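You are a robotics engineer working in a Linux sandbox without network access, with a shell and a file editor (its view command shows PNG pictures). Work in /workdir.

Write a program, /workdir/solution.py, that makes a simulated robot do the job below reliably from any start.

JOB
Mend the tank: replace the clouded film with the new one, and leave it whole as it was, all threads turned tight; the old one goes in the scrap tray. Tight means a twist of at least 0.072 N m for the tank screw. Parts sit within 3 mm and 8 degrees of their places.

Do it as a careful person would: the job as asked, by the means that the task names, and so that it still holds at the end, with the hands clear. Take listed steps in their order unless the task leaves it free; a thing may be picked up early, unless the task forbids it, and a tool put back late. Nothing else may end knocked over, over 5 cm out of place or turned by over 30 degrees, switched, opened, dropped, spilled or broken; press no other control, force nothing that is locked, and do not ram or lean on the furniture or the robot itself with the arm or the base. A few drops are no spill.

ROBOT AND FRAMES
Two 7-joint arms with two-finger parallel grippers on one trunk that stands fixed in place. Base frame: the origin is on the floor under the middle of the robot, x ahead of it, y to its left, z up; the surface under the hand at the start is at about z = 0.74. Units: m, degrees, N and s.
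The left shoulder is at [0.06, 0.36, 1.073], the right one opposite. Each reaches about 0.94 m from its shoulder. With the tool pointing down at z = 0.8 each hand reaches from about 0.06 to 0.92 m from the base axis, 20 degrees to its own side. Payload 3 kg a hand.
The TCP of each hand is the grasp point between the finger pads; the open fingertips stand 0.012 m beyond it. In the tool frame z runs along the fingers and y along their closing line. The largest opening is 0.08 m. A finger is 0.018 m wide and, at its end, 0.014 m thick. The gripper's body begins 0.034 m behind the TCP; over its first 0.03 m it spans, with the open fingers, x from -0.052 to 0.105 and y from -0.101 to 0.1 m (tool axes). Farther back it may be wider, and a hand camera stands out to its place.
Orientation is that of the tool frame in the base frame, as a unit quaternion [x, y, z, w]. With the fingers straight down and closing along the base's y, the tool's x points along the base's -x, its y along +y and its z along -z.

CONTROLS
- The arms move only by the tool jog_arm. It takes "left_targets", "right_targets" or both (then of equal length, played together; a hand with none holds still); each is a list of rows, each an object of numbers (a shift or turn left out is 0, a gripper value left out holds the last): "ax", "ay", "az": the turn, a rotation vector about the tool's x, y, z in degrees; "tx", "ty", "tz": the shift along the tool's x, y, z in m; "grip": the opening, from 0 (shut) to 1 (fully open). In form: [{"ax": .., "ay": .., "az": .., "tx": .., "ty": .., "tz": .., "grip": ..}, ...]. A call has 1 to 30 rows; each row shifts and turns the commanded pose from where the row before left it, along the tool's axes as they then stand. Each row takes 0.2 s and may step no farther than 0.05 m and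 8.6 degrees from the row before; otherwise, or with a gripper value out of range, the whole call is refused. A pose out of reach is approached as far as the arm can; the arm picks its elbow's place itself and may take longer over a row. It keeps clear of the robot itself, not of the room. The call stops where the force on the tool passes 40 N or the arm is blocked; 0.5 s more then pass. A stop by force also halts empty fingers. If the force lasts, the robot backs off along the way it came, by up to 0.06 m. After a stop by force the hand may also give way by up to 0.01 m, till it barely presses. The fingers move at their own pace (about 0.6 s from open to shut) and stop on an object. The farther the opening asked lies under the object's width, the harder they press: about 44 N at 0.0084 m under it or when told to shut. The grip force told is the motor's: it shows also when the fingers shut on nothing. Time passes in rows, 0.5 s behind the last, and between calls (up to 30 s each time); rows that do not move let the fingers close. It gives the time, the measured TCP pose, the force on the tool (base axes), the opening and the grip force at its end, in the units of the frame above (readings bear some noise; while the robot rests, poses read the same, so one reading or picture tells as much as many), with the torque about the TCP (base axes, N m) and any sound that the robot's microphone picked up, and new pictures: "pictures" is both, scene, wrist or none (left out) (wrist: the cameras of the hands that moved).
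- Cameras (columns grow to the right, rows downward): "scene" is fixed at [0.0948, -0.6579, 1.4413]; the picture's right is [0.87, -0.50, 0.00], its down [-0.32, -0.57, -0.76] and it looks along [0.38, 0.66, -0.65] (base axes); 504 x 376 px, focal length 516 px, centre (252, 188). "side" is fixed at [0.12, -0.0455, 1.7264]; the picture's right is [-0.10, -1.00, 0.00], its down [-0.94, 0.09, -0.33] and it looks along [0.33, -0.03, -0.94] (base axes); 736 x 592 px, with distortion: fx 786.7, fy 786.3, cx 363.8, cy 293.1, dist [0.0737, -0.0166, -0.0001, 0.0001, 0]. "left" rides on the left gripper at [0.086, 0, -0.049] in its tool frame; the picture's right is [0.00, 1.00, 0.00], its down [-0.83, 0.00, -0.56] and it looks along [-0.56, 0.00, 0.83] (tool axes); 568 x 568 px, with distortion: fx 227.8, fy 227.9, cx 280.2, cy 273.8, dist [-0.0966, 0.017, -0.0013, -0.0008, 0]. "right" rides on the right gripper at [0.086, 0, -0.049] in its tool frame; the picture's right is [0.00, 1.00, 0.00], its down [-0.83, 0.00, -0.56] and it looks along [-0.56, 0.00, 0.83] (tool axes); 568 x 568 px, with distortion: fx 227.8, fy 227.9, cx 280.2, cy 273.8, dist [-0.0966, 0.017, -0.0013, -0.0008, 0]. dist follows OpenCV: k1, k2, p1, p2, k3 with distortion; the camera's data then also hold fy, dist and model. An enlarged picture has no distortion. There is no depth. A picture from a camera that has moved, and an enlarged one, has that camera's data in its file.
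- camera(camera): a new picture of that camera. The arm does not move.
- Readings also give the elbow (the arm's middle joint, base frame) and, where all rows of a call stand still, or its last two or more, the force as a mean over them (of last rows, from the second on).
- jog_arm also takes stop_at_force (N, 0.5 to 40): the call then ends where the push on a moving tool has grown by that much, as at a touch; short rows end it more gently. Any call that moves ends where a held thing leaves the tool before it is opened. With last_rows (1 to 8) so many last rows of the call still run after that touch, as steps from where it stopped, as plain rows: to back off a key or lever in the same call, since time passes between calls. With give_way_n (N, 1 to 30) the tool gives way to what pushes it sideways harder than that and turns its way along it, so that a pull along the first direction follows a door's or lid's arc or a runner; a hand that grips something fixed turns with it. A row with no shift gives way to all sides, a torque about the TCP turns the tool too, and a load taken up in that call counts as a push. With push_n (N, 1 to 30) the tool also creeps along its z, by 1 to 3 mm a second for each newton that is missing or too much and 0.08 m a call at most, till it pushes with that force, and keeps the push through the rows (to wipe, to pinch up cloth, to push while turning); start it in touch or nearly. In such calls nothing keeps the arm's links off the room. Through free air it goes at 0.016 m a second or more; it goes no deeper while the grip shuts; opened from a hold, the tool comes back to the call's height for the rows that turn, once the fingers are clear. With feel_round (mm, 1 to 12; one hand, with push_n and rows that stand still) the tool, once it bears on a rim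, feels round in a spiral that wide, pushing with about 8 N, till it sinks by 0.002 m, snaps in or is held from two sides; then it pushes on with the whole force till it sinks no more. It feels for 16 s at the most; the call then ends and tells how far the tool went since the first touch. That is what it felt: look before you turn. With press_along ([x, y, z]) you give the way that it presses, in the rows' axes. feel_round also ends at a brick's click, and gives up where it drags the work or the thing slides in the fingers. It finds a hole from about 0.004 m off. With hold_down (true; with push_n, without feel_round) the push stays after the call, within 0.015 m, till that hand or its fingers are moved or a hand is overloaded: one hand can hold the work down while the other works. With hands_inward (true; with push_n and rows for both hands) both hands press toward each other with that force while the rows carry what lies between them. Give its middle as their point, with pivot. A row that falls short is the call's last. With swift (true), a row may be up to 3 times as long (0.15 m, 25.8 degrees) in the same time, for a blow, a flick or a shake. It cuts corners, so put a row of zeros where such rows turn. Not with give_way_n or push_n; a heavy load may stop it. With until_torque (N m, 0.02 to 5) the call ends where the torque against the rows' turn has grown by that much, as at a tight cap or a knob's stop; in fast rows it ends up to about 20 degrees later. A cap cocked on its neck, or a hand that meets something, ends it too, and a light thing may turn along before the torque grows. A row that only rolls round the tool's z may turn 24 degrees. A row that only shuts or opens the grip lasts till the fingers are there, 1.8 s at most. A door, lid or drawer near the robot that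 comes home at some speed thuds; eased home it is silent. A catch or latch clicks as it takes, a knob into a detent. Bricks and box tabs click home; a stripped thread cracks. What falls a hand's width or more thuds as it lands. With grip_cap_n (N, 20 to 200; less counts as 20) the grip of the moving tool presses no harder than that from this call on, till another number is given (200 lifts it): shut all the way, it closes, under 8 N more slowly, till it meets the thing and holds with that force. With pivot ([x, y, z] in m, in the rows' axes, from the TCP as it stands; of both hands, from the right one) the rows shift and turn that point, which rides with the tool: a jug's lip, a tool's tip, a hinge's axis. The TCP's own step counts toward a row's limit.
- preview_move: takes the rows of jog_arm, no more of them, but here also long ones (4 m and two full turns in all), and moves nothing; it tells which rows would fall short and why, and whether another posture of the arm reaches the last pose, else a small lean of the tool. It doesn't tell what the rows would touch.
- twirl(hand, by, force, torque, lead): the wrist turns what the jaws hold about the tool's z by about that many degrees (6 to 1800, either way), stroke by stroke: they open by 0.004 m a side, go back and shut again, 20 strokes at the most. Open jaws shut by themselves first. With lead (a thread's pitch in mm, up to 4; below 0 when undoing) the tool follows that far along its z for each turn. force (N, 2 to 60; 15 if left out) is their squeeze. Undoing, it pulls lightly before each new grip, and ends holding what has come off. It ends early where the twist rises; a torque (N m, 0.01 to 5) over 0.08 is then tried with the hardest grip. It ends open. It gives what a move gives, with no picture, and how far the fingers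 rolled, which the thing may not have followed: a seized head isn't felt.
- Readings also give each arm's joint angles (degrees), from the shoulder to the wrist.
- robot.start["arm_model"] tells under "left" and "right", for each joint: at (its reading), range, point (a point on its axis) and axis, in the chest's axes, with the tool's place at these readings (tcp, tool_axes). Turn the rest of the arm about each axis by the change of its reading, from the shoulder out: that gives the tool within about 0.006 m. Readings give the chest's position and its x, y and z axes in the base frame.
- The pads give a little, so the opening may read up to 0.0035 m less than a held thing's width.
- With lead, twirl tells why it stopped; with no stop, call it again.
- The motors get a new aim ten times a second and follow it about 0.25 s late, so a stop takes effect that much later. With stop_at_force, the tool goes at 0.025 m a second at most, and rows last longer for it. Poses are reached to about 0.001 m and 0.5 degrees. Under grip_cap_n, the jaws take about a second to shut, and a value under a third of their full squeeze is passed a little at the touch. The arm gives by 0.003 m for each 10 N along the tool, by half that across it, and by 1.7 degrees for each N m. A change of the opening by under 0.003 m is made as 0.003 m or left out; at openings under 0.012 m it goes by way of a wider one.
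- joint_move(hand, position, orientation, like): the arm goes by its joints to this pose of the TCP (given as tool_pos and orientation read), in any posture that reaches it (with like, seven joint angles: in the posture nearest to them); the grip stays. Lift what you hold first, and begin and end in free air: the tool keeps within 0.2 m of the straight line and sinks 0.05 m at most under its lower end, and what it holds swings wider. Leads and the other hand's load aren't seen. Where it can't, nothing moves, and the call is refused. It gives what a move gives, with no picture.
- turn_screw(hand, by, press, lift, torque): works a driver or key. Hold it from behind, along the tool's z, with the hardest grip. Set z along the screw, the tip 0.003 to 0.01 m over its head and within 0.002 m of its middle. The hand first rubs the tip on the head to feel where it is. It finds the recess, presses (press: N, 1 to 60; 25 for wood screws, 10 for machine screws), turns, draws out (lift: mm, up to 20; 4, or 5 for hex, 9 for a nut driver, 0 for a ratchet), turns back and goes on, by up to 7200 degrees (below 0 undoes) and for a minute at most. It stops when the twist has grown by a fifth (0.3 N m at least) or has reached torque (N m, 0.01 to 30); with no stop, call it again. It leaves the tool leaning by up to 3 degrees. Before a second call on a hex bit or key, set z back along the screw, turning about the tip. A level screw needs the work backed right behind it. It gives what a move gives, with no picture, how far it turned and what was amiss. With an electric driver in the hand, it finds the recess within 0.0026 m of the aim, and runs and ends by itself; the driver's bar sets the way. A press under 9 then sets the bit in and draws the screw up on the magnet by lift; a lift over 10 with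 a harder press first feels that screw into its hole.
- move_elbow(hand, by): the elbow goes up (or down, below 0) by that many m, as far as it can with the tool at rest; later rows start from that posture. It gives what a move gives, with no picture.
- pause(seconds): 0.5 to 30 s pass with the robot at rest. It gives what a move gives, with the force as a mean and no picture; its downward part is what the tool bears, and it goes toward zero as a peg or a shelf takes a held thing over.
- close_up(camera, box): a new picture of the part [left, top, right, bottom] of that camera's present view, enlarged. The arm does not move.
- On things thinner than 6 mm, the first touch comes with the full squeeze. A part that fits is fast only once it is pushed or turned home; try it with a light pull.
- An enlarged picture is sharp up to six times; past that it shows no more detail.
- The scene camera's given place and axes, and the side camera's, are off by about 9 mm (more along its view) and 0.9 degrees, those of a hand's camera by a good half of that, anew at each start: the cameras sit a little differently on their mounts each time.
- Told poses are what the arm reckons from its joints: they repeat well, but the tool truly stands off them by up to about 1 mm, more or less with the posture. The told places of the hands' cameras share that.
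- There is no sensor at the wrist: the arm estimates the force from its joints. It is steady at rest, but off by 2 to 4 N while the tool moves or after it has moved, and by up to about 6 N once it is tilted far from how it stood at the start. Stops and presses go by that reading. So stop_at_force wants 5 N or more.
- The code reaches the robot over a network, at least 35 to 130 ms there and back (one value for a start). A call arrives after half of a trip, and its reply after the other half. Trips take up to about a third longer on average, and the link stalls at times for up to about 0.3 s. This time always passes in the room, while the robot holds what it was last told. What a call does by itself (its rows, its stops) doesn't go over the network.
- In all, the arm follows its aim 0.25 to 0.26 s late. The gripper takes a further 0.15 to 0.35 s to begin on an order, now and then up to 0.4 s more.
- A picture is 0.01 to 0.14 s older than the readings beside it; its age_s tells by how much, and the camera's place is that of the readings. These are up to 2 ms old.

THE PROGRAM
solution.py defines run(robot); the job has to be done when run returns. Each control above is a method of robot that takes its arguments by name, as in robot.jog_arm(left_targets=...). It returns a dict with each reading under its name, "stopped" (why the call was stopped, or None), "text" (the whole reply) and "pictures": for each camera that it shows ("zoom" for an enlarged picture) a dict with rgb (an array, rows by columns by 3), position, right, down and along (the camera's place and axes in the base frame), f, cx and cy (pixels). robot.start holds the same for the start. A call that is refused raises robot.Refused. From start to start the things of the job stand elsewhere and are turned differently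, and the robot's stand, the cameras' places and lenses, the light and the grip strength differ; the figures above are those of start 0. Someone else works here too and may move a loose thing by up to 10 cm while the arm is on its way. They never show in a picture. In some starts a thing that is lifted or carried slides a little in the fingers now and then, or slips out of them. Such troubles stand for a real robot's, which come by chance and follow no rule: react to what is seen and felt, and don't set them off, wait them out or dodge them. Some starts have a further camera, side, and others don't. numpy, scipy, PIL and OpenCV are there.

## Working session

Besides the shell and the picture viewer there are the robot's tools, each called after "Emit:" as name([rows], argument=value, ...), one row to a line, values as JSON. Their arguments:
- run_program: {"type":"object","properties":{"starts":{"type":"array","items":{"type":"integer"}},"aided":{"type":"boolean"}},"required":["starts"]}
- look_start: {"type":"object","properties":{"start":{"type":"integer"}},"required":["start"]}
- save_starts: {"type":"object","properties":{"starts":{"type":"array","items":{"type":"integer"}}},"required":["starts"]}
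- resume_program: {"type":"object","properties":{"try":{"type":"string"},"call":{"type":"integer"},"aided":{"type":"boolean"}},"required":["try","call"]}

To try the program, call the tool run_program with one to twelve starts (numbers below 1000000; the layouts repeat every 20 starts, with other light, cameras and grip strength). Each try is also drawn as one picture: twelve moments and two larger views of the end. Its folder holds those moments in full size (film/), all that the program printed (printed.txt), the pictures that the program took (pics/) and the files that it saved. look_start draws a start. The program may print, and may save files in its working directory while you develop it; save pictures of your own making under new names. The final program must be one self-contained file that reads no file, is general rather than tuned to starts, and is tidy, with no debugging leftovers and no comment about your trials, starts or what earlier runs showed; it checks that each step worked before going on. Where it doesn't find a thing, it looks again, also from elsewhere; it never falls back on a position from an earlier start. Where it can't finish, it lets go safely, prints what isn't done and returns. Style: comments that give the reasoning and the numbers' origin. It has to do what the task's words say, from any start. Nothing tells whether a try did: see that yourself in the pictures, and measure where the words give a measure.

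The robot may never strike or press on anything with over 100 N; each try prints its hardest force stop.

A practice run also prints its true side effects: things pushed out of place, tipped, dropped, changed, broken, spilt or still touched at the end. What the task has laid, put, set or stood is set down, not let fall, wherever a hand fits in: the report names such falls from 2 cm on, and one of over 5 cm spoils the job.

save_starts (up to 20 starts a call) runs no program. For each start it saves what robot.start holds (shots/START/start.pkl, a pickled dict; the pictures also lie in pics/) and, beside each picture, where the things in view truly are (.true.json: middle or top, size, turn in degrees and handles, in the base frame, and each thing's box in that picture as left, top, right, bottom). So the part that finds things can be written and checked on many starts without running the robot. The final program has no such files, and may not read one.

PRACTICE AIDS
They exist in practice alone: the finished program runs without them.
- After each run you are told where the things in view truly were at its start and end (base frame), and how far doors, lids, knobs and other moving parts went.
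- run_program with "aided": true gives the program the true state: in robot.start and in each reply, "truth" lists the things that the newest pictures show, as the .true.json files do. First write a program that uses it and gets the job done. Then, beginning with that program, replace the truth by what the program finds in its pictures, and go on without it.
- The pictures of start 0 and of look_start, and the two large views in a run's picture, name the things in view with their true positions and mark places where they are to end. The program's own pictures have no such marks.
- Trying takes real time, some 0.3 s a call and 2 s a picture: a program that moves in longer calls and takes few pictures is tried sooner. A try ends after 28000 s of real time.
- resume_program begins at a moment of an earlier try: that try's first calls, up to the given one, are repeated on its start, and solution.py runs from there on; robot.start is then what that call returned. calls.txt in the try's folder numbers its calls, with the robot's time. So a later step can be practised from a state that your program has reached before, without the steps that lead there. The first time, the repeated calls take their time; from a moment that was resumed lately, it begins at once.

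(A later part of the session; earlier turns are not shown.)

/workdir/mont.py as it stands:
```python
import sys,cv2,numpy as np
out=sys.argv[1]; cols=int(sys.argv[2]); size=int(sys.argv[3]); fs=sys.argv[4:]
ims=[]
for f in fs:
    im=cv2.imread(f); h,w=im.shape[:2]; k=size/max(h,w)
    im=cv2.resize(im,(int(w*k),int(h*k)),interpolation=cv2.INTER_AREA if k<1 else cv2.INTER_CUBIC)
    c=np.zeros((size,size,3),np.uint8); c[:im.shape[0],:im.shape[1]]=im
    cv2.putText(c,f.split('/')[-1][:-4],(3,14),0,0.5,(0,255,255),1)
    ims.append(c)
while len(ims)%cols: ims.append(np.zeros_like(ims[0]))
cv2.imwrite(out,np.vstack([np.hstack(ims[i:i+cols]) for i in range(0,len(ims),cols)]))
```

```bash
cd /workdir; cat dev/p2_fit.py dev/p3_find.py
```

```text
# ---------------------------------------------------------------------------
# Pictures, and fitting a part's edges to them
# ---------------------------------------------------------------------------
class View:
    """A picture from a hand camera; `mount` corrects the camera's told pose."""

    def __init__(self, picture, mount=None, opening=0.08):
        self.rgb = np.asarray(picture['rgb'], np.float32)
        axes = np.column_stack([picture[k] for k in ('right', 'down', 'along')])
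        self.told = pose(picture['position'], Rotation.from_matrix(axes).as_matrix())
        self.tool = self.told @ inv(CAMERA)
        self.mount = np.eye(4) if mount is None else mount
        self.opening = opening
        self.focal = np.array([picture['f'], picture.get('fy', picture['f'])], float)
        self.centre = np.array([picture['cx'], picture['cy']], float)
        self.dist = picture.get('dist')

    @property
    def eye(self):
        return self.told @ self.mount

    def project(self, points):
        q = carry(inv(self.eye), points)
        x, y = (q[..., i] / np.maximum(q[..., 2], 1e-3) for i in (0, 1))
        if self.dist is not None:
            k1, k2, p1, p2, k3 = self.dist
            r2 = np.minimum(x * x + y * y, 4.0)
            g = 1 + r2 * (k1 + r2 * (k2 + r2 * k3))
            x, y = (x * g + 2 * p1 * x * y + p2 * (r2 + 2 * x * x),
                    y * g + p1 * (r2 + 2 * y * y) + 2 * p2 * x * y)
        return np.stack([x, y], -1) * self.focal + self.centre

    def shows(self, points, margin=3):
        """Which points lie in the picture and are not hidden by the hand itself."""
        u = self.project(points)
        size = np.array(self.rgb.shape[1::-1])
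        seen = ((u > margin) & (u < size - 1 - margin)).all(-1)
        eye = carry(inv(self.tool), self.eye[:3, 3])
        ray = carry(inv(self.tool), points) - eye
        seen &= ray[..., 2] > -0.35 * ray[..., 0]          # the gripper's body hides flatter rays
        ray = np.where(np.abs(ray) < 1e-9, 1e-9, ray)
        for side in (-1, 1):                               # each finger as two boxes: pad and shank
            for z0, z1, y0, y1 in ((-0.012, TIP + MM, -MM, 0.016), (-0.04, -0.008, 0.002, 0.03)):
                a = (np.array([-0.011, side * (self.opening / 2 + y0), z0]) - eye) / ray
                b = (np.array([0.011, side * (self.opening / 2 + y1), z1]) - eye) / ray
                enter, leave = np.minimum(a, b).max(-1), np.maximum(a, b).min(-1)
                seen &= (enter > leave) | (enter > 1)
        return seen

    def colours(self, pixels):
        u = np.asarray(pixels, np.float32)
        return cv2.remap(self.rgb, u[..., 0], u[..., 1], cv2.INTER_LINEAR, borderMode=cv2.BORDER_REPLICATE)


def blueness(rgb):
    """Logarithms of channel ratios hardly change between light and shade."""
    r, g, b = np.moveaxis(np.log(rgb + 8), -1, 0)
    return np.minimum(b - r, 2.5 * (b - g))


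def greenness(rgb):
    r, g, b = np.moveaxis(np.log(rgb + 8), -1, 0)
    return np.minimum(g - r, g - b)


def redness(rgb):
    r, g, b = np.moveaxis(np.log(rgb + 8), -1, 0)
    return r - g - np.maximum(g - b, 0)


def orangeness(rgb):
    r, g, b = np.moveaxis(np.log(rgb + 8), -1, 0)
    return np.minimum(r - g, 2 * (g - b))


def darkness(rgb):
    return -np.log(rgb.max(-1) + 8)


class Edges:
    """Points along a part's edges, each with its direction and the normals of its two faces.

    With a `hue`, only the outline counts, and only where that hue lies on its inner side."""

    def __init__(self, name, hue=None):
        self.name, self.hue = name, hue
        self.rows = []

    def line(self, a, b, face1, face2, weight=1.0, keep=None):
        a, b = np.array(a, float), np.array(b, float)
        length = np.linalg.norm(b - a)
        count = max(2, int(length / (2.5 * MM)))
        for s in np.linspace(1.5 * MM, length - 1.5 * MM, count) / length:
            p = a + s * (b - a)
            if keep is None or keep(p):
                self.rows.append([*p, *(b - a) / length, *face1, *face2, weight])

    def rectangle(self, half, z, up=1, inward=False, keep=None):
        c = corners(*half, z)
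        for i, out in enumerate(([0, 1, 0], [-1, 0, 0], [0, -1, 0], [1, 0, 0])):
            self.line(c[i], c[(i + 1) % 4], (0, 0, up), np.array(out) * (-1 if inward else 1), keep=keep)

    def circle(self, xy, radius, z, inward=False, weight=1.0):
        for a in np.linspace(0, 2 * np.pi, 12, endpoint=False):
            out = np.array([np.cos(a), np.sin(a), 0])
            self.rows.append([*(np.array([*xy, z]) + radius * out), -out[1], out[0], 0,
                              0, 0, 1, *(-out if inward else out), weight])


def ring_outline():
    """The blue ring against its background: safe from far off, but a millimetre rough."""
    model = Edges('ring', blueness)
    for z, up in ((0, 1), (1 * MM - RING_H, -1)):          # the shaded foot of its sides shows no blue
        model.rectangle((HALF_L, HALF_W), z, up)
        model.rectangle(WINDOW, z, up, inward=True)
    return model


def frame_edges():
    """The top face of the ring or the body.  Its edges are crisp even in the hand's shadow."""
    model = Edges('frame')
    bevel = 0.15 * MM
    model.rectangle((HALF_L - bevel, HALF_W - bevel), 0)
    model.rectangle(np.add(WINDOW, bevel), 0, inward=True)
    return model


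def tray_outline():
    model = Edges('tray', redness)

    def straight(p):
        return (np.abs(p[:2]) < np.subtract(TRAY_HALF, 15 * MM)).any()
    for z, up in ((0, 1), (-TRAY_H, -1)):
        model.rectangle(TRAY_HALF, z, up, keep=straight)
    return model


def film_edges():
    model = Edges('film')

    def beside_tab(p):
        return abs(p[1]) > TAB_HALF_W + 4 * MM
    model.rectangle((HALF_L, HALF_W), 0, keep=beside_tab)
    model.rectangle(WINDOW, 0, inward=True)
    for xy in SCREW_XY + PIN_XY:
        model.circle(xy, HOLE_R, 0, inward=True)
    for end in (-1, 1):                                    # the top of each tab
        for out in (-1, 1):
            x = end * TAB_X + out * TAB_T / 2
            model.line((x, -TAB_HALF_W, TAB_TOP), (x, TAB_HALF_W, TAB_TOP), (0, 0, 1), (out, 0, 0))
            model.line((end * (HALF_L + 2 * MM), out * TAB_HALF_W, 0), (end * (TAB_X - 2 * MM), out * TAB_HALF_W, 0),
                       (0, 0, 1), (0, out, 0))
    return model


def edge_profiles(view, model, M, reach):
    """Edge strength across each visible model point, out to `reach` (m) on both sides.

    Returns the strengths, their spacing in pixels, how each point's offset changes with
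    a nudge of the pose, the points' weights and their pixels per metre."""
    rows = np.array(model.rows)
    local, along, face1, face2, weight = rows[:, :3], rows[:, 3:6], rows[:, 6:9], rows[:, 9:12], rows[:, 12]
    sight = carry(inv(M), view.eye[:3, 3]) - local
    front1, front2 = (sight * face1).sum(1) > 0, (sight * face2).sum(1) > 0
    use = (front1 != front2) if model.hue else (front1 | front2)
    use &= view.shows(carry(M, local))
    if not use.any():
        return None
    local, along, outward, weight = local[use], along[use], (face1 + face2)[use], weight[use]
    u = view.project(carry(M, local))
    step = 1e-5

    def slope(shift):
        return (view.project(carry(M, local + step * shift)) - u) / step
    tangent = slope(along)
    scale = np.linalg.norm(tangent, axis=1)
    tangent /= scale[:, None]
    normal = tangent[:, ::-1] * [1, -1]
    normal *= np.sign((slope(outward) * normal).sum(1) + 1e-12)[:, None]
    moves = list(np.eye(3)) + [np.cross(axis, local) for axis in np.eye(3)]
    jacobian = np.column_stack([(slope(m) * normal).sum(1) for m in moves])
    spacing = np.maximum(0.5, reach * scale / 40)
    offsets = np.arange(-48, 49)[None, :, None] * spacing[:, None, None]
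    line = u[:, None] + offsets * normal[:, None]
    rgb = np.mean([view.colours(line + (k * 0.4 * MM * scale[:, None] * tangent)[:, None]) for k in range(-2, 3)], 0)
    # The square root evens out the contrast in light and shade; colour counts double,
    # since a grey frame can be as bright as the wood under it.
    root = np.sqrt(rgb + 4)
    grey = root.mean(-1, keepdims=True)
    strength = np.linalg.norm(gaussian_filter1d(grey + 2 * (root - grey), 1.8, axis=1, order=1), axis=-1)
    if model.hue:
        hue = gaussian_filter1d(model.hue(rgb), 1.5, axis=1)
        strength *= np.clip((np.roll(hue, 5, 1) - np.roll(hue, -5, 1)) / 0.25, 0, 1)
    strength = strength[:, 8:-8]
    strength /= strength.max(1, keepdims=True) * 0.5 + strength + 0.06
    return strength, spacing, jacobian, weight, scale


def peaks_of(strength, spacing):
    """The four strongest edges of each profile: offsets in pixels, and strengths."""
    left, mid, right = strength[:, :-2], strength[:, 1:-1], strength[:, 2:]
    height = np.where((mid > left) & (mid >= right) & (mid > 0.2), mid, 0)
    best = np.argsort(-height, 1)[:, :4]
    left, mid, right, height = (np.take_along_axis(a, best, 1) for a in (left, mid, right, height))
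    place = best + 1 - strength.shape[1] // 2 + np.clip(0.5 * (right - left) / (2 * mid - left - right + 1e-9), -1, 1)
    return place * spacing[:, None], height


def fit_edges(views, model, M, reach=4 * MM, slack=(4 * MM, 3.0), flat=False):
    """The pose near M that best lays the model's edges on edges in the pictures.

    `slack` (m, degrees) says how far off M may be; `flat` keeps its height and tilt.
    Returns the pose and the share of the visible points that lie on an edge."""
    prior = np.array([slack[0]] * 3 + [np.radians(slack[1])] * 3)
    if flat:
        prior[2:5] = 1e-6
    random = np.random.default_rng(0)
    share = 0.0
    for search in (reach, max(reach / 3, 1.5 * MM), 1.2 * MM):
        found = [p for p in (edge_profiles(v, model, M, search) for v in views) if p is not None]
        if not found or sum(len(p[0]) for p in found) < 25:
            return M, 0.0
        strength, spacing, jacobian, weight, scale = (np.concatenate(a) for a in zip(*found))
        place, height = peaks_of(strength, spacing)
        J = jacobian * prior
        width = np.maximum(np.maximum(0.8, spacing * 1.2), 0.2 * MM * scale)

        def match(steps, widen):
            miss = (place[None] - (steps @ J.T)[:, :, None]) / (widen * width[None, :, None])
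            return height[None] * np.exp(-0.5 * miss ** 2)

        def merit(steps, widen):
            return match(steps, widen).max(2) @ weight - 0.5 * (steps ** 2).sum(1)

        def polish(step):
            for widen in (2.5, 2, 1.5, 1.5, 1, 1, 1):
                m = match(step[None], widen)[0]
                target = np.take_along_axis(place, m.argmax(1)[:, None], 1)[:, 0]
                w = m.max(1) * weight / width ** 2
                step = np.linalg.solve(J.T @ (J * w[:, None]) + np.eye(6), J.T @ (w * target))
            return step
        # Shadows and the faces' lower edges run beside the true ones, so poses are first
        # drawn from random picks of edge points, and only the best few are polished.
        steps = np.zeros((1, 6))
        if search > 1.2 * MM:
            pick = random.integers(len(J), size=(1500, 7))
            which = (height[pick] ** 2 * random.random((1500, 7, 4)) ** 2).argmax(2)
            A = J[pick] * (height[pick, which] > 0)[..., None] / width[pick][..., None]
            b = place[pick, which] / width[pick]
            At = A.transpose(0, 2, 1)
            drawn = np.linalg.solve(At @ A + np.eye(6), At @ b[..., None])[..., 0]
            steps = np.vstack([steps, drawn[np.argsort(-merit(drawn, 2))[:12]]])
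        steps = np.array([polish(s) for s in steps])
        step = steps[merit(steps, 1).argmax()]
        share = float(np.average(match(step[None], 1)[0].max(1) > 0.2, weights=weight))
        M = M @ nudge(step * prior)
    return M, share


def calibrate(views, ring_poses):
    """The camera's true mount and the ring's pose, from fits made in several hand poses.

    Each fit gives the ring as seen from the camera; the right mount makes them all agree."""
    seen = [inv(v.eye) @ M for v, M in zip(views, ring_poses)]

    def misses(x):
        mount, ring = nudge(x[:6]), ring_poses[0] @ nudge(x[6:])
        apart = [carry(v.told @ mount @ s, corners()) - carry(ring, corners()) for v, s in zip(views, seen)]
        # The mount is off by about 5 mm and 0.5 degrees; told poses by some 0.3 mm.
        return np.r_[np.ravel(apart) / (0.3 * MM), x[:3] / (5 * MM), x[3:6] / np.radians(0.7)]
    result = least_squares(misses, np.zeros(12), x_scale=0.01, loss='soft_l1', f_scale=2.0)
    spread = np.sqrt(np.mean(result.fun[:-6] ** 2)) * 0.3 * MM
    return nudge(result.x[:6]), ring_poses[0] @ nudge(result.x[6:]), spread


# ---------------------------------------------------------------------------
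# Finding the parts by their colour, roughly, anywhere in a picture
# ---------------------------------------------------------------------------
CELL = 3 * MM


def plan(view, z, centre=(0.5, 0.0), half=(0.4, 0.65)):
    """The picture laid out on the level plane at height z: points, colours, and which are seen."""
    x, y = (c + np.arange(-h, h, CELL) for c, h in zip(centre, half))
    points = np.stack(np.meshgrid(x, y, [z], indexing='ij'), -1)[:, :, 0]
    return points, view.colours(view.project(points)), view.shows(points)


def find_shape(view, hue, ramp, z, half, window=None):
    """Level poses of a coloured rectangle or frame: the best match, if there is a fair one.

    `ramp` runs from surely another colour to surely this one.  The colour must fill the
    shape and end at its edge, which rules out the leaflet's smaller drawings."""
    points, rgb, seen = plan(view, z)
    mask = (np.interp(hue(rgb), ramp, (0, 1)) * seen).astype(np.float32)
    band = 15 * MM
    size = int(np.hypot(half[0] + band, half[1] + band) / CELL) + 1
    grid = np.stack(np.mgrid[-size:size + 1, -size:size + 1], -1) * CELL
    best, found = 0.25, []
    for turn in range(0, 180, 3):
        local = np.abs(grid @ rot('z', turn)[:2, :2])
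        shape = (local < half).all(-1)
        if window:
            shape &= (local > window).any(-1)
        around = (local < np.add(half, band)).all(-1) & ~shape
        kernel = (shape / shape.sum() - around / around.sum()).astype(np.float32)
        score = cv2.filter2D(mask, -1, kernel, borderType=cv2.BORDER_CONSTANT)
        at = np.unravel_index(score.argmax(), score.shape)
        if score[at] > best:
            best, found = score[at], [pose(points[at], rot('z', turn))]
    return found


def find_tabs(view, hue, thresholds, z):
    """Level poses of a film, from pairs of coloured spots as far apart as its tabs; likeliest first."""
    points, rgb, seen = plan(view, z + TAB_TOP / 2)
    value = hue(rgb)
    spots = []
    for threshold in thresholds:           # one tab may lie in the light and one in the shade
        count, labels, stats, _ = cv2.connectedComponentsWithStats(((value > threshold) & seen).astype(np.uint8))
        for label in range(1, count):
            # A tab covers 26 x 18 mm; seen at a slant, its upright hides part of that or adds to it.
            area = stats[label, cv2.CC_STAT_AREA] * CELL ** 2
            if 120 * MM ** 2 < area < 1300 * MM ** 2 and stats[label, 2:4].max() * CELL < 55 * MM:
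                spot = labels == label
                middle = points[spot].mean(0)
                if all(np.linalg.norm(middle - other) > 15 * MM for other, _ in spots):
                    spots.append((middle, area * (np.median(value[spot]) - thresholds[0] + 0.05)))
    pairs = []
    for (a, mass_a), (b, mass_b) in combinations(spots, 2):
        miss = abs(np.linalg.norm(a - b) - 2 * (TAB_X - 4 * MM))
        if miss < 30 * MM:
            M = pose((*(a + b)[:2] / 2, z), rot('z', np.degrees(np.arctan2(*(a - b)[1::-1]))))
            pairs.append((min(mass_a, mass_b) / (miss + 15 * MM), M))
    return [M for _, M in sorted(pairs, key=lambda p: -p[0])][:3]


class Part:
    """How to recognise a part, and how to hold it.

    `spot` gives rough poses from a picture; `grips` are poses of the hand in the part's
    frame, which close on `width` and come down with the fingers `gape` apart."""

    def __init__(self, name, spot, edges, outline=None, grips=(), width=0.0, gape=0.0):
        self.name, self.spot, self.edges, self.outline = name, spot, edges, outline
        self.grips, self.width, self.gape = grips, width, gape
        self.points = np.array(edges.rows)[:, :3]

    def fit(self, view, M, off):
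        """The part's pose and the share of its edges found, if M is at most `off` (m) wrong."""
        slack = (0.6 * off, 0.4 * off / MM)                # a turn that moves its ends about as much
        if self.outline and off > 5 * MM:
            M, _ = fit_edges([view], self.outline, M, off, slack)
            off, slack = 3 * MM, (2 * MM, 1.2)
        return fit_edges([view], self.edges, M, off, slack)


# The colour limits lie between the parts' hues and those of the wood and the cloth around them.
BODY = Part('tank body', lambda view: find_shape(view, darkness, (-4.8, -4.3), BODY_TOP, (HALF_L, HALF_W), WINDOW),
            frame_edges())
TRAY = Part('scrap tray', lambda view: find_shape(view, redness, (0.25, 0.45), BOARD_Z + TRAY_H, TRAY_HALF),
            tray_outline())
# The ring is held across the middle of a long side, the fingertips 2.5 mm over its foot.
RING = Part('clamp ring', lambda view: find_shape(view, blueness, (-0.15, 0.25), BODY_TOP, (HALF_L, HALF_W), WINDOW),
            frame_edges(), ring_outline(), [upright((0, 47 * MM, TIP - 5.5 * MM), 180)], 18 * MM, 30 * MM)
# The tray is only 14 mm longer than a film, so the old one is held by the sides of a tab.
OLD_FILM = Part('clouded film', lambda view: find_tabs(view, orangeness, (0.3, 0.37, 0.44, 0.51), BODY_TOP - 10 * MM),
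                film_edges(), None, [upright((-100 * MM, 0, TIP + 3.5 * MM), 180)], 2 * TAB_HALF_W, 40 * MM)
# The new one is held by a tab's faces, which sets it square to the hand.  With a gape
# of 12 mm, the inner finger stays 2.5 mm clear of the pin.
NEW_FILM = Part('new film', lambda view: find_tabs(view, greenness, (0.03, 0.1, 0.2), BODY_TOP - 15 * MM),
                film_edges(), None, [upright((TAB_X, 0, TIP + 3 * MM), yaw) for yaw in (-90, 90)], TAB_T, 12 * MM)
```

```bash
cd /workdir; ls runs; ls runs/014_start0 | head -50; grep -vE "^\[[0-9 ]+\]    [lr] " runs/014_start0/log.txt | grep -v truth | cut -c1-220 | tail -90
```

```text
002_start0
003_start0
004_start0
005_start0
006_start0
007_start0
008_start0
008_start1
008_start2
008_start3
008_start8
008_start9
009_start0
010_start0
011_start0
011_start4
011_start7
011_start9
012_start0
013_start0
014_start0
calls.txt
film
film.png
fit_134_clamp_ring.jpg
fit_140_clamp_ring.jpg
fit_143_clamp_ring.jpg
fit_147_clamp_ring.jpg
fit_151_clamp_ring.jpg
fit_158_scrap_tray.jpg
fit_162_clouded_film.jpg
fit_168_clouded_film.jpg
fit_171_clouded_film.jpg
fit_175_clouded_film.jpg
fit_179_clouded_film.jpg
fit_186_new_film.jpg
fit_191_tank_body.jpg
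fit_195_new_film.jpg
fit_201_new_film.jpg
fit_205_new_film.jpg
fit_209_new_film.jpg
fit_213_new_film.jpg
fit_216_new_film.jpg
fit_220_clamp_ring.jpg
fit_226_clamp_ring.jpg
fit_229_clamp_ring.jpg
fit_233_clamp_ring.jpg
fit_237_clamp_ring.jpg
fit_240_clamp_ring.jpg
fit_255_clamp_ring.jpg
fit_270_clamp_ring.jpg
fit_284_clamp_ring.jpg
fit_298_clamp_ring.jpg
fit_319_clamp_ring.jpg
fit_340_clamp_ring.jpg
fit_361_clamp_ring.jpg
fit_new_film.pkl
fits.pkl
log.txt
park_ring.pkl
pics
printed.txt
refit_ring.pkl
scrap_old_film.pkl
solution.py
start_screws.pkl
tighten_screws.pkl
[140 400]     fit clamp_ring share 0.95 pose [530.54 -76.33 800.95] head 90.07 tilt 0.35 moved [-0.1   0.14 -0.12  0.18  0.08 -0.26]
[140 400] HELD clamp ring [ 0.13  0.04  0.28  0.18  0.08 -0.09]
[143 403]     fit clamp_ring share 0.96 pose [386.77 -98.   801.03] head 90.61 tilt 0.37 moved [-0.79 -0.12 -0.19  0.08 -0.01 -0.1 ]
[143 403] HELD clamp ring [-0.79 -0.12 -0.09  0.08 -0.01 -0.1 ]
[144 405] AIM clamp ring [-0.26  0.21 -0.87 -0.15 -0.01 -0.09]
[147 409]     fit clamp_ring share 0.91 pose [385.77 -97.12 757.61] head 90.62 tilt 0.08 moved [ 0.36  0.05 -0.12  0.1   0.07  0.01]
[147 409] LANDED clamp ring True [ 0.31  0.46  0.61 -0.05  0.06 -0.07]
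[151 413]     fit clamp_ring share 0.98 pose [386.46 -97.77 757.07] head 90.66 tilt 0.07 moved [-0.35 -0.22  0.07 -0.04 -0.05 -0.04]
[151 413] STEP scrap_old_film
[158 425]     fit scrap_tray share 1.00 pose [ 501.15 -306.62  770.95] head 0.06 tilt 0.08 moved [-0.85 -1.62 -0.05  0.02 -0.08  0.06]
[162 431]     fit clouded_film share 0.99 pose [531.75 -76.73 778.96] head 90.22 tilt 0.27 moved [-1.09 -0.76  0.96  0.22  0.15 -0.48]
[168 438]     fit clouded_film share 0.92 pose [532.32 -76.14 796.7 ] head 90.67 tilt 0.21 moved [-0.04 -0.4   0.5  -0.2  -0.06  0.51]
[168 438] HELD clouded film [-0.04 -0.4   0.6  -0.2  -0.06  0.51]
[171 443]     fit clouded_film share 0.83 pose [ 499.38 -307.66  795.04] head 179.79 tilt 0.87 moved [-0.21  2.03 -0.05  0.96 -0.06  0.19]
[171 443] HELD clouded film [-0.28  1.24  0.45  0.96 -0.17 -0.26]
[172 445] AIM clouded film [-0.41  0.96 -0.52  0.19 -0.11  0.3 ]
[175 449]     fit clouded_film share 0.95 pose [ 498.46 -307.13  757.8 ] head -179.70 tilt 0.51 moved [ 0.4   0.53  0.05 -1.13 -0.01  0.05]
[175 449] LANDED clouded film False [-0.31  0.51  1.85 -0.49 -0.13  0.24]
[179 453]     fit clouded_film share 0.92 pose [ 498.37 -307.58  756.88] head -179.60 tilt 0.09 moved [-0.21  0.96  0.93 -0.03  0.09  0.34]
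[181 458] STEP fit_new_film
[186 462]     fit new_film share 0.97 pose [438.93 138.97 759.71] head -97.72 tilt 6.83 moved [-0.52  0.67 -0.29 -6.79 -0.69 -0.2 ]
[191 472]     fit tank_body share 0.99 pose [530.72 -75.91 775.24] head 90.00 tilt 0.16 moved [-0.25  0.26  0.24  0.14  0.07 -0.7 ]
[195 480]     fit new_film share 0.96 pose [439.44 138.92 759.88] head -97.79 tilt 6.88 moved [-0.01  0.49  0.23 -0.03 -0.16 -0.09]
[201 489]     fit new_film share 0.92 pose [439.53 138.03 802.42] head -97.84 tilt 6.89 moved [ 0.27 -0.53 -0.58 -0.19 -0.05 -0.11]
[201 489] HELD new film [ 0.4  -0.43 -0.48 -0.18 -0.16 -0.12]
[205 496]     fit new_film share 0.92 pose [529.89 -76.56 794.91] head 89.37 tilt 0.61 moved [-0.95 -0.58 -0.41  0.3  -0.24 -0.05]
[205 496] HELD new film [-1.05 -0.11 -0.51  0.18 -0.24 -0.16]
[206 498] AIM new film [-0.17  0.87 -0.46  0.34  0.05 -0.17]
[209 502]     fit new_film share 0.94 pose [530.06 -75.31 777.95] head 89.88 tilt 0.32 moved [ 0.19  0.09 -0.   -0.03 -0.09  0.16]
[209 502] LANDED new film True [ 0.59  0.66 -0.29  0.31  0.08 -0.12]
[213 506]     fit new_film share 0.96 pose [530.44 -75.27 778.26] head 89.89 tilt 0.24 moved [ 0.63  0.29  0.02  0.2   0.13 -0.11]
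[213 506] SITS [ 0.63  0.29  0.02  0.2   0.13 -0.11]
[213 506] STEP refit_ring
[216 511]     fit new_film share 0.97 pose [530.41 -75.61 777.75] head 89.83 tilt 0.14 moved [ 0.3   0.32 -0.49 -0.12  0.06 -0.17]
[220 516]     fit clamp_ring share 0.97 pose [386.51 -97.95 757.03] head 90.65 tilt 0.04 moved [-0.18 -0.05 -0.04  0.03  0.01 -0.01]
[226 524]     fit clamp_ring share 0.97 pose [386.41 -97.72 801.44] head 90.60 tilt 0.41 moved [-0.36  0.08  0.    0.3   0.21 -0.29]
[226 524] HELD clamp ring [-0.16  0.07  0.    0.3   0.21 -0.29]
[229 528]     fit clamp_ring share 0.98 pose [530.34 -75.21 801.05] head 89.98 tilt 0.31 moved [ 0.2   0.01  0.45 -0.34 -0.27  0.1 ]
[229 528] HELD clamp ring [ 0.1   0.11 -0.15 -0.34 -0.27  0.1 ]
[230 529] AIM clamp ring [ 0.69 -0.1   0.08  0.05  0.18  0.31]
[233 532]     fit clamp_ring share 0.98 pose [530.6  -75.47 786.  ] head 90.07 tilt 0.10 moved [-0.07  0.23 -0.42  0.02 -0.07  0.18]
[233 532] LANDED clamp ring True [ 0.14 -0.19  0.25 -0.09 -0.05  0.25]
[237 536]     fit clamp_ring share 0.97 pose [530.51 -75.4  786.25] head 90.05 tilt 0.03 moved [ 0.21 -0.1   0.5   0.03 -0.01  0.22]
[237 536] SITS [ 0.21 -0.1   0.5   0.03 -0.01  0.22]
[237 536] STEP start_screws
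[240 539]     fit clamp_ring share 0.95 pose [530.53 -75.11 786.43] head 90.05 tilt 0.10 moved [ 0.51 -0.12  0.69  0.1  -0.    0.22]
[242 544] RISE 0 3.20 (expected 3.40)
[251 588] RISE 0 0.50 (expected 1.00)
[255 592]     fit clamp_ring share 0.99 pose [530.34 -75.25 786.29] head 90.02 tilt 0.24 moved [-0.15  0.19 -0.15 -0.24  0.03 -0.03]
[257 597] RISE 1 3.30 (expected 3.40)
[266 642] RISE 1 0.70 (expected 1.00)
[270 646]     fit clamp_ring share 0.97 pose [530.07 -75.28 786.02] head 89.92 tilt 0.02 moved [-0.03  0.27 -0.27  0.02  0.01 -0.1 ]
[272 651] RISE 2 3.20 (expected 3.40)
[281 698] RISE 2 0.60 (expected 1.00)
[284 701]     fit clamp_ring share 0.97 pose [530.02 -76.4  786.  ] head 89.89 tilt 0.18 moved [-1.12  0.05 -0.02 -0.02 -0.18 -0.03]
[286 705] RISE 3 3.20 (expected 3.40)
[295 750] RISE 3 0.50 (expected 1.00)
[295 750] STEP tighten_screws
[298 752]     fit clamp_ring share 0.95 pose [529.36 -76.58 785.88] head 89.71 tilt 0.09 moved [-0.19  0.66 -0.12 -0.05  0.08 -0.19]
[300 757] RISE 0 0.50 (expected 0.50)
[305 778] TORQUE 0 0.1 reached after 28.4
[307 784] TORQUE 0 0.13 no after 40.0
[309 788] TORQUE 0 0.16 reached after 2.9
[311 794] TORQUE 0 0.2 no after 39.9
[313 800] TORQUE 0 0.25 no after 39.8
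[316 805] RISE 0 0.00 (expected 0.00)
[319 808]     fit clamp_ring share 0.98 pose [529.21 -76.03 786.02] head 89.70 tilt 0.21 moved [ 0.55  0.15  0.14 -0.2   0.06 -0.01]
[321 812] RISE 1 0.60 (expected 0.50)
[326 833] TORQUE 1 0.1 reached after 0.9
[328 838] TORQUE 1 0.13 reached after 23.1
[330 845] TORQUE 1 0.16 reached after 25.5
[332 851] TORQUE 1 0.2 no after 39.8
[334 858] TORQUE 1 0.25 reached after 28.4
[337 863] RISE 1 0.20 (expected 0.00)
[340 866]     fit clamp_ring share 0.99 pose [528.82 -76.82 786.19] head 89.62 tilt 0.03 moved [-0.79  0.38  0.17 -0.01  0.03 -0.08]
[342 870] RISE 2 0.50 (expected 0.50)
[347 890] TORQUE 2 0.1 reached after 0.8
[349 895] TORQUE 2 0.13 reached after 15.9
[351 899] TORQUE 2 0.16 reached after 2.9
[353 904] TORQUE 2 0.2 reached after 33.0
[355 911] TORQUE 2 0.25 reached after 35.6
[358 917] RISE 2 -0.10 (expected 0.00)
[361 920]     fit clamp_ring share 0.98 pose [528.59 -77.54 785.84] head 89.73 tilt 0.21 moved [-0.72  0.23 -0.35 -0.08 -0.19  0.11]
[363 925] RISE 3 0.30 (expected 0.50)
[367 941] TORQUE 3 0.1 reached after 4.3
[369 944] TORQUE 3 0.13 reached after 1.4
[371 949] TORQUE 3 0.16 reached after 8.9
[373 953] TORQUE 3 0.2 reached after 11.0
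[375 960] TORQUE 3 0.25 no after 39.9
[378 965] RISE 3 0.00 (expected 0.00)
```

View /workdir/start0/pics/000_scene.png

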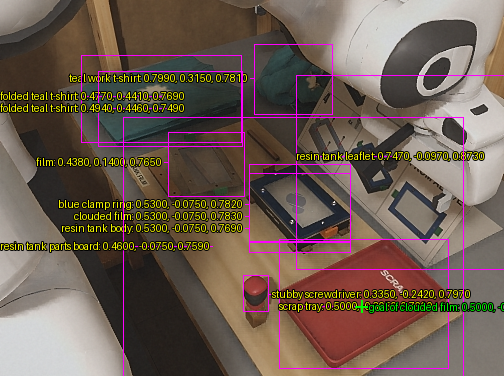

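```bash
cd /workdir; ls v | head -80; ls runs/002_start0/pics runs/003_start0/pics | head -60; cat runs/014_start0/printed.txt; cat shots/0/pics/000_side.true.json | head -c 5000
```

```text
a.png
b.png
side0.png
side12.png
side18.png
side6.png
runs/002_start0/pics:
000_left.json
000_left.png
000_right.json
000_right.png
000_scene.json
000_scene.png
000_side.json
000_side.png
005_right.json
005_right.png
006_zoom.json
006_zoom.png
007_zoom.json
007_zoom.png
008_zoom.json
008_zoom.png
009_zoom.json
009_zoom.png
011_right.json
011_right.png
012_zoom.json
012_zoom.png
013_zoom.json
013_zoom.png
014_zoom.json
014_zoom.png
017_side.json
017_side.png
018_zoom.json
018_zoom.png
019_zoom.json
019_zoom.png
020_zoom.json
020_zoom.png
021_zoom.json
021_zoom.png
023_left.json
023_left.png
024_zoom.json
024_zoom.png

runs/003_start0/pics:
000_left.json
000_left.png
000_right.json
000_right.png
000_scene.json
000_scene.png
000_side.json
000_side.png
018_left.json
018_left.png
022_zoom.json
022_zoom.png
023_zoom.json
023_zoom.png
026_zoom.json
026_zoom.png
030_zoom.json
{"time_s": 0.0, "things": [{"name": "film", "centre": [0.438, 0.14, 0.765], "size": [0.212, 0.112, 0.016], "yaw": 82.0, "tilt": 7, "foot_top_z": [0.749, 0.782], "box": [106, 279, 278, 366]}, {"name": "blue clamp ring", "centre": [0.53, -0.075, 0.782], "size": [0.176, 0.112, 0.008], "yaw": -90.0, "tilt": 0, "foot_top_z": [0.778, 0.786], "box": [285, 189, 427, 281]}, {"name": "tank screw", "centre": [0.483, -0.025, 0.78], "size": [0.009, 0.009, 0.019], "yaw": -90.0, "tilt": 0, "foot_top_z": [0.771, 0.79], "box": [315, 266, 323, 274]}, {"name": "tank screw", "centre": [0.483, -0.125, 0.78], "size": [0.009, 0.009, 0.019], "yaw": -90.0, "tilt": 0, "foot_top_z": [0.771, 0.79], "box": [393, 260, 400, 267]}, {"name": "tank screw",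 "centre": [0.577, -0.025, 0.78], "size": [0.009, 0.009, 0.019], "yaw": -90.0, "tilt": 0, "foot_top_z": [0.771, 0.79], "box": [310, 200, 318, 206]}, {"name": "tank screw", "centre": [0.577, -0.125, 0.78], "size": [0.009, 0.009, 0.019], "yaw": -90.0, "tilt": 0, "foot_top_z": [0.771, 0.79], "box": [386, 193, 393, 201]}, {"name": "clouded film", "centre": [0.53, -0.075, 0.783], "size": [0.212, 0.112, 0.016], "yaw": -90.0, "tilt": 0, "foot_top_z": [0.775, 0.791], "box": [272, 206, 438, 282]}, {"name": "scrap tray", "top": [0.5, -0.305, 0.753], "size": [0.142, 0.226], "yaw": 90.0}, {"name": "scrap tray", "centre": [0.5, -0.305, 0.76], "size": [0.15, 0.235, 0.022], "yaw": -90.0, "tilt": 0, "foot_top_z": [0.749, 0.771], "box": [463, 163, 605, 338]}, {"name": "stubby screwdriver", "centre": [0.335, -0.242, 0.797], "size": [0.095, 0.036, 0.033], "yaw": 95.0, "tilt": 83, "foot_top_z": [0.748, 0.846], "handles": [[0.335, -0.245, 0.823]], "box": [497, 343, 530, 378]}, {"name": "teal work t-shirt", "centre": [0.799, 0.315, 0.781], "corners": [[0.686, 0.33, 0.769], [0.798, 0.175, 0.742], [0.918, 0.31, 0.747], [0.841, 0.455, 0.752]], "top_z": 0.881, "own_corners": [[0.843, 0.451, 0.742], [0.817, 0.315, 0.741], [0.722, 0.401, 0.743], [0.878, 0.385, 0.741]], "lies_open": 0.13, "neck": [0.79, 0.176, 0.749], "box": [5, 71, 167, 160]}, {"name": "resin tank body", "centre": [0.53, -0.075, 0.769], "size": [0.176, 0.112, 0.04], "yaw": -90.0, "tilt": 0, "foot_top_z": [0.749, 0.789], "box": [291, 226, 426, 288]}, {"name": "resin tank leaflet", "centre": [0.747, -0.097, 0.873], "size": [0.42, 0.193, 0.265], "yaw": -92.0, "tilt": 0, "foot_top_z": [0.74, 1.005], "box": [188, -9, 530, 172]}, {"name": "resin tank parts board", "centre": [0.46, -0.075, 0.759], "size": [0.66, 0.33, 0.039], "yaw": -90.0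, "tilt": 0, "foot_top_z": [0.74, 0.779], "box": [102, 166, 634, 444]}, {"name": "folded teal t-shirt", "centre": [0.477, 0.441, 0.769], "size": [0.286, 0.372, 0.02], "yaw": -89.0, "tilt": 0, "foot_top_z": [0.76, 0.779], "box": [-15, 178, 65, 449]}, {"name": "folded teal t-shirt", "centre": [0.494, 0.446, 0.749], "size": [0.286, 0.372, 0.02], "yaw": -91.0, "tilt": 0, "foot_top_z": [0.736, 0.762], "box": [-15, 184, 70, 450]}]}
```

View /workdir/runs/014_start0/film.png

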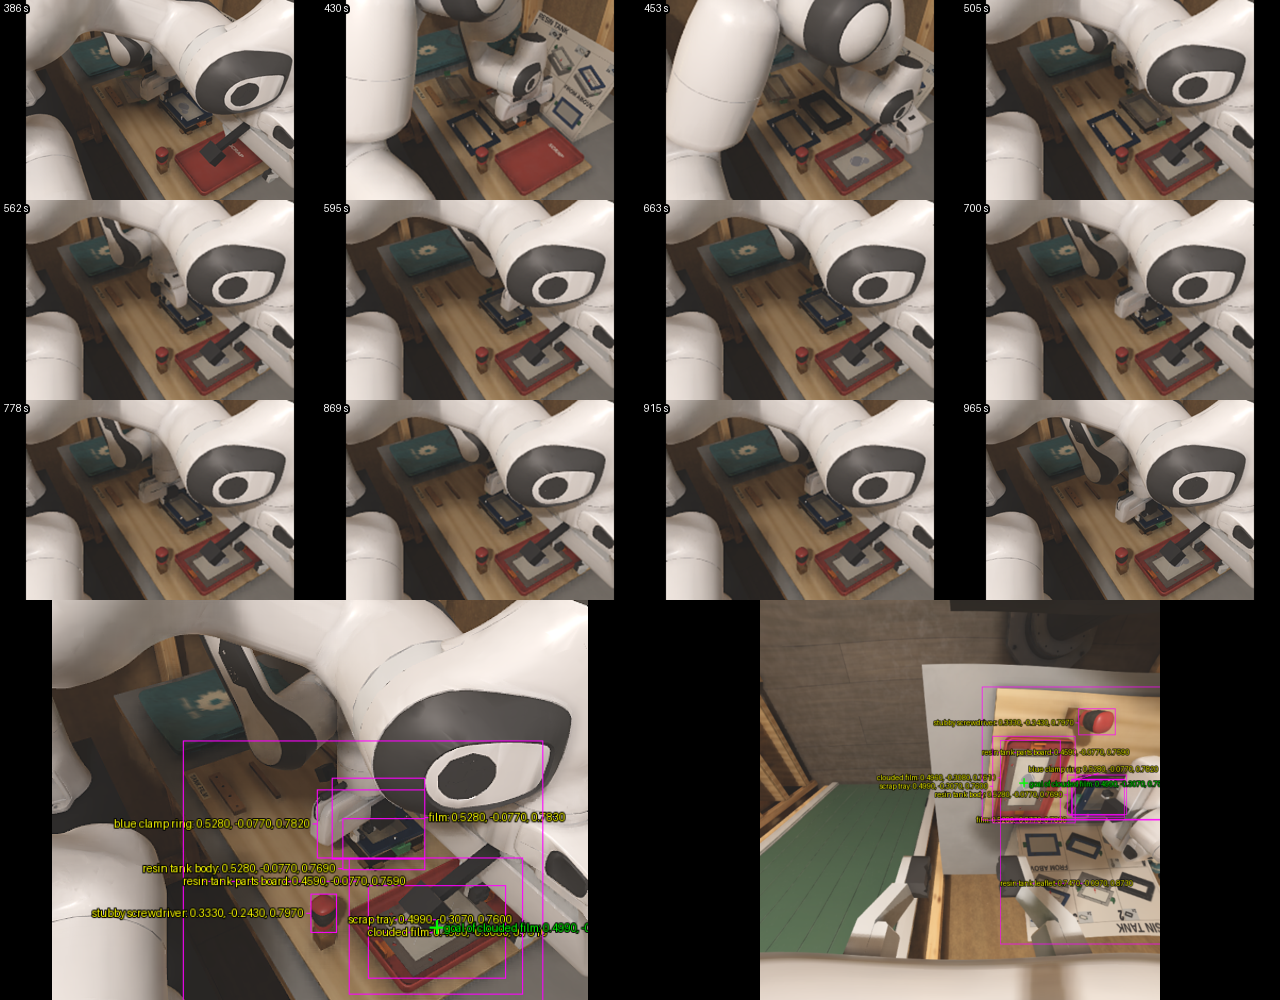

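```bash
cd /workdir; python mont.py v/a.png 4 400 runs/002_start0/pics/0{05_right,06_zoom,07_zoom,08_zoom,09_zoom,11_right,12_zoom,13_zoom,14_zoom,18_zoom,19_zoom,20_zoom}.png
```

```text
(no output)
```

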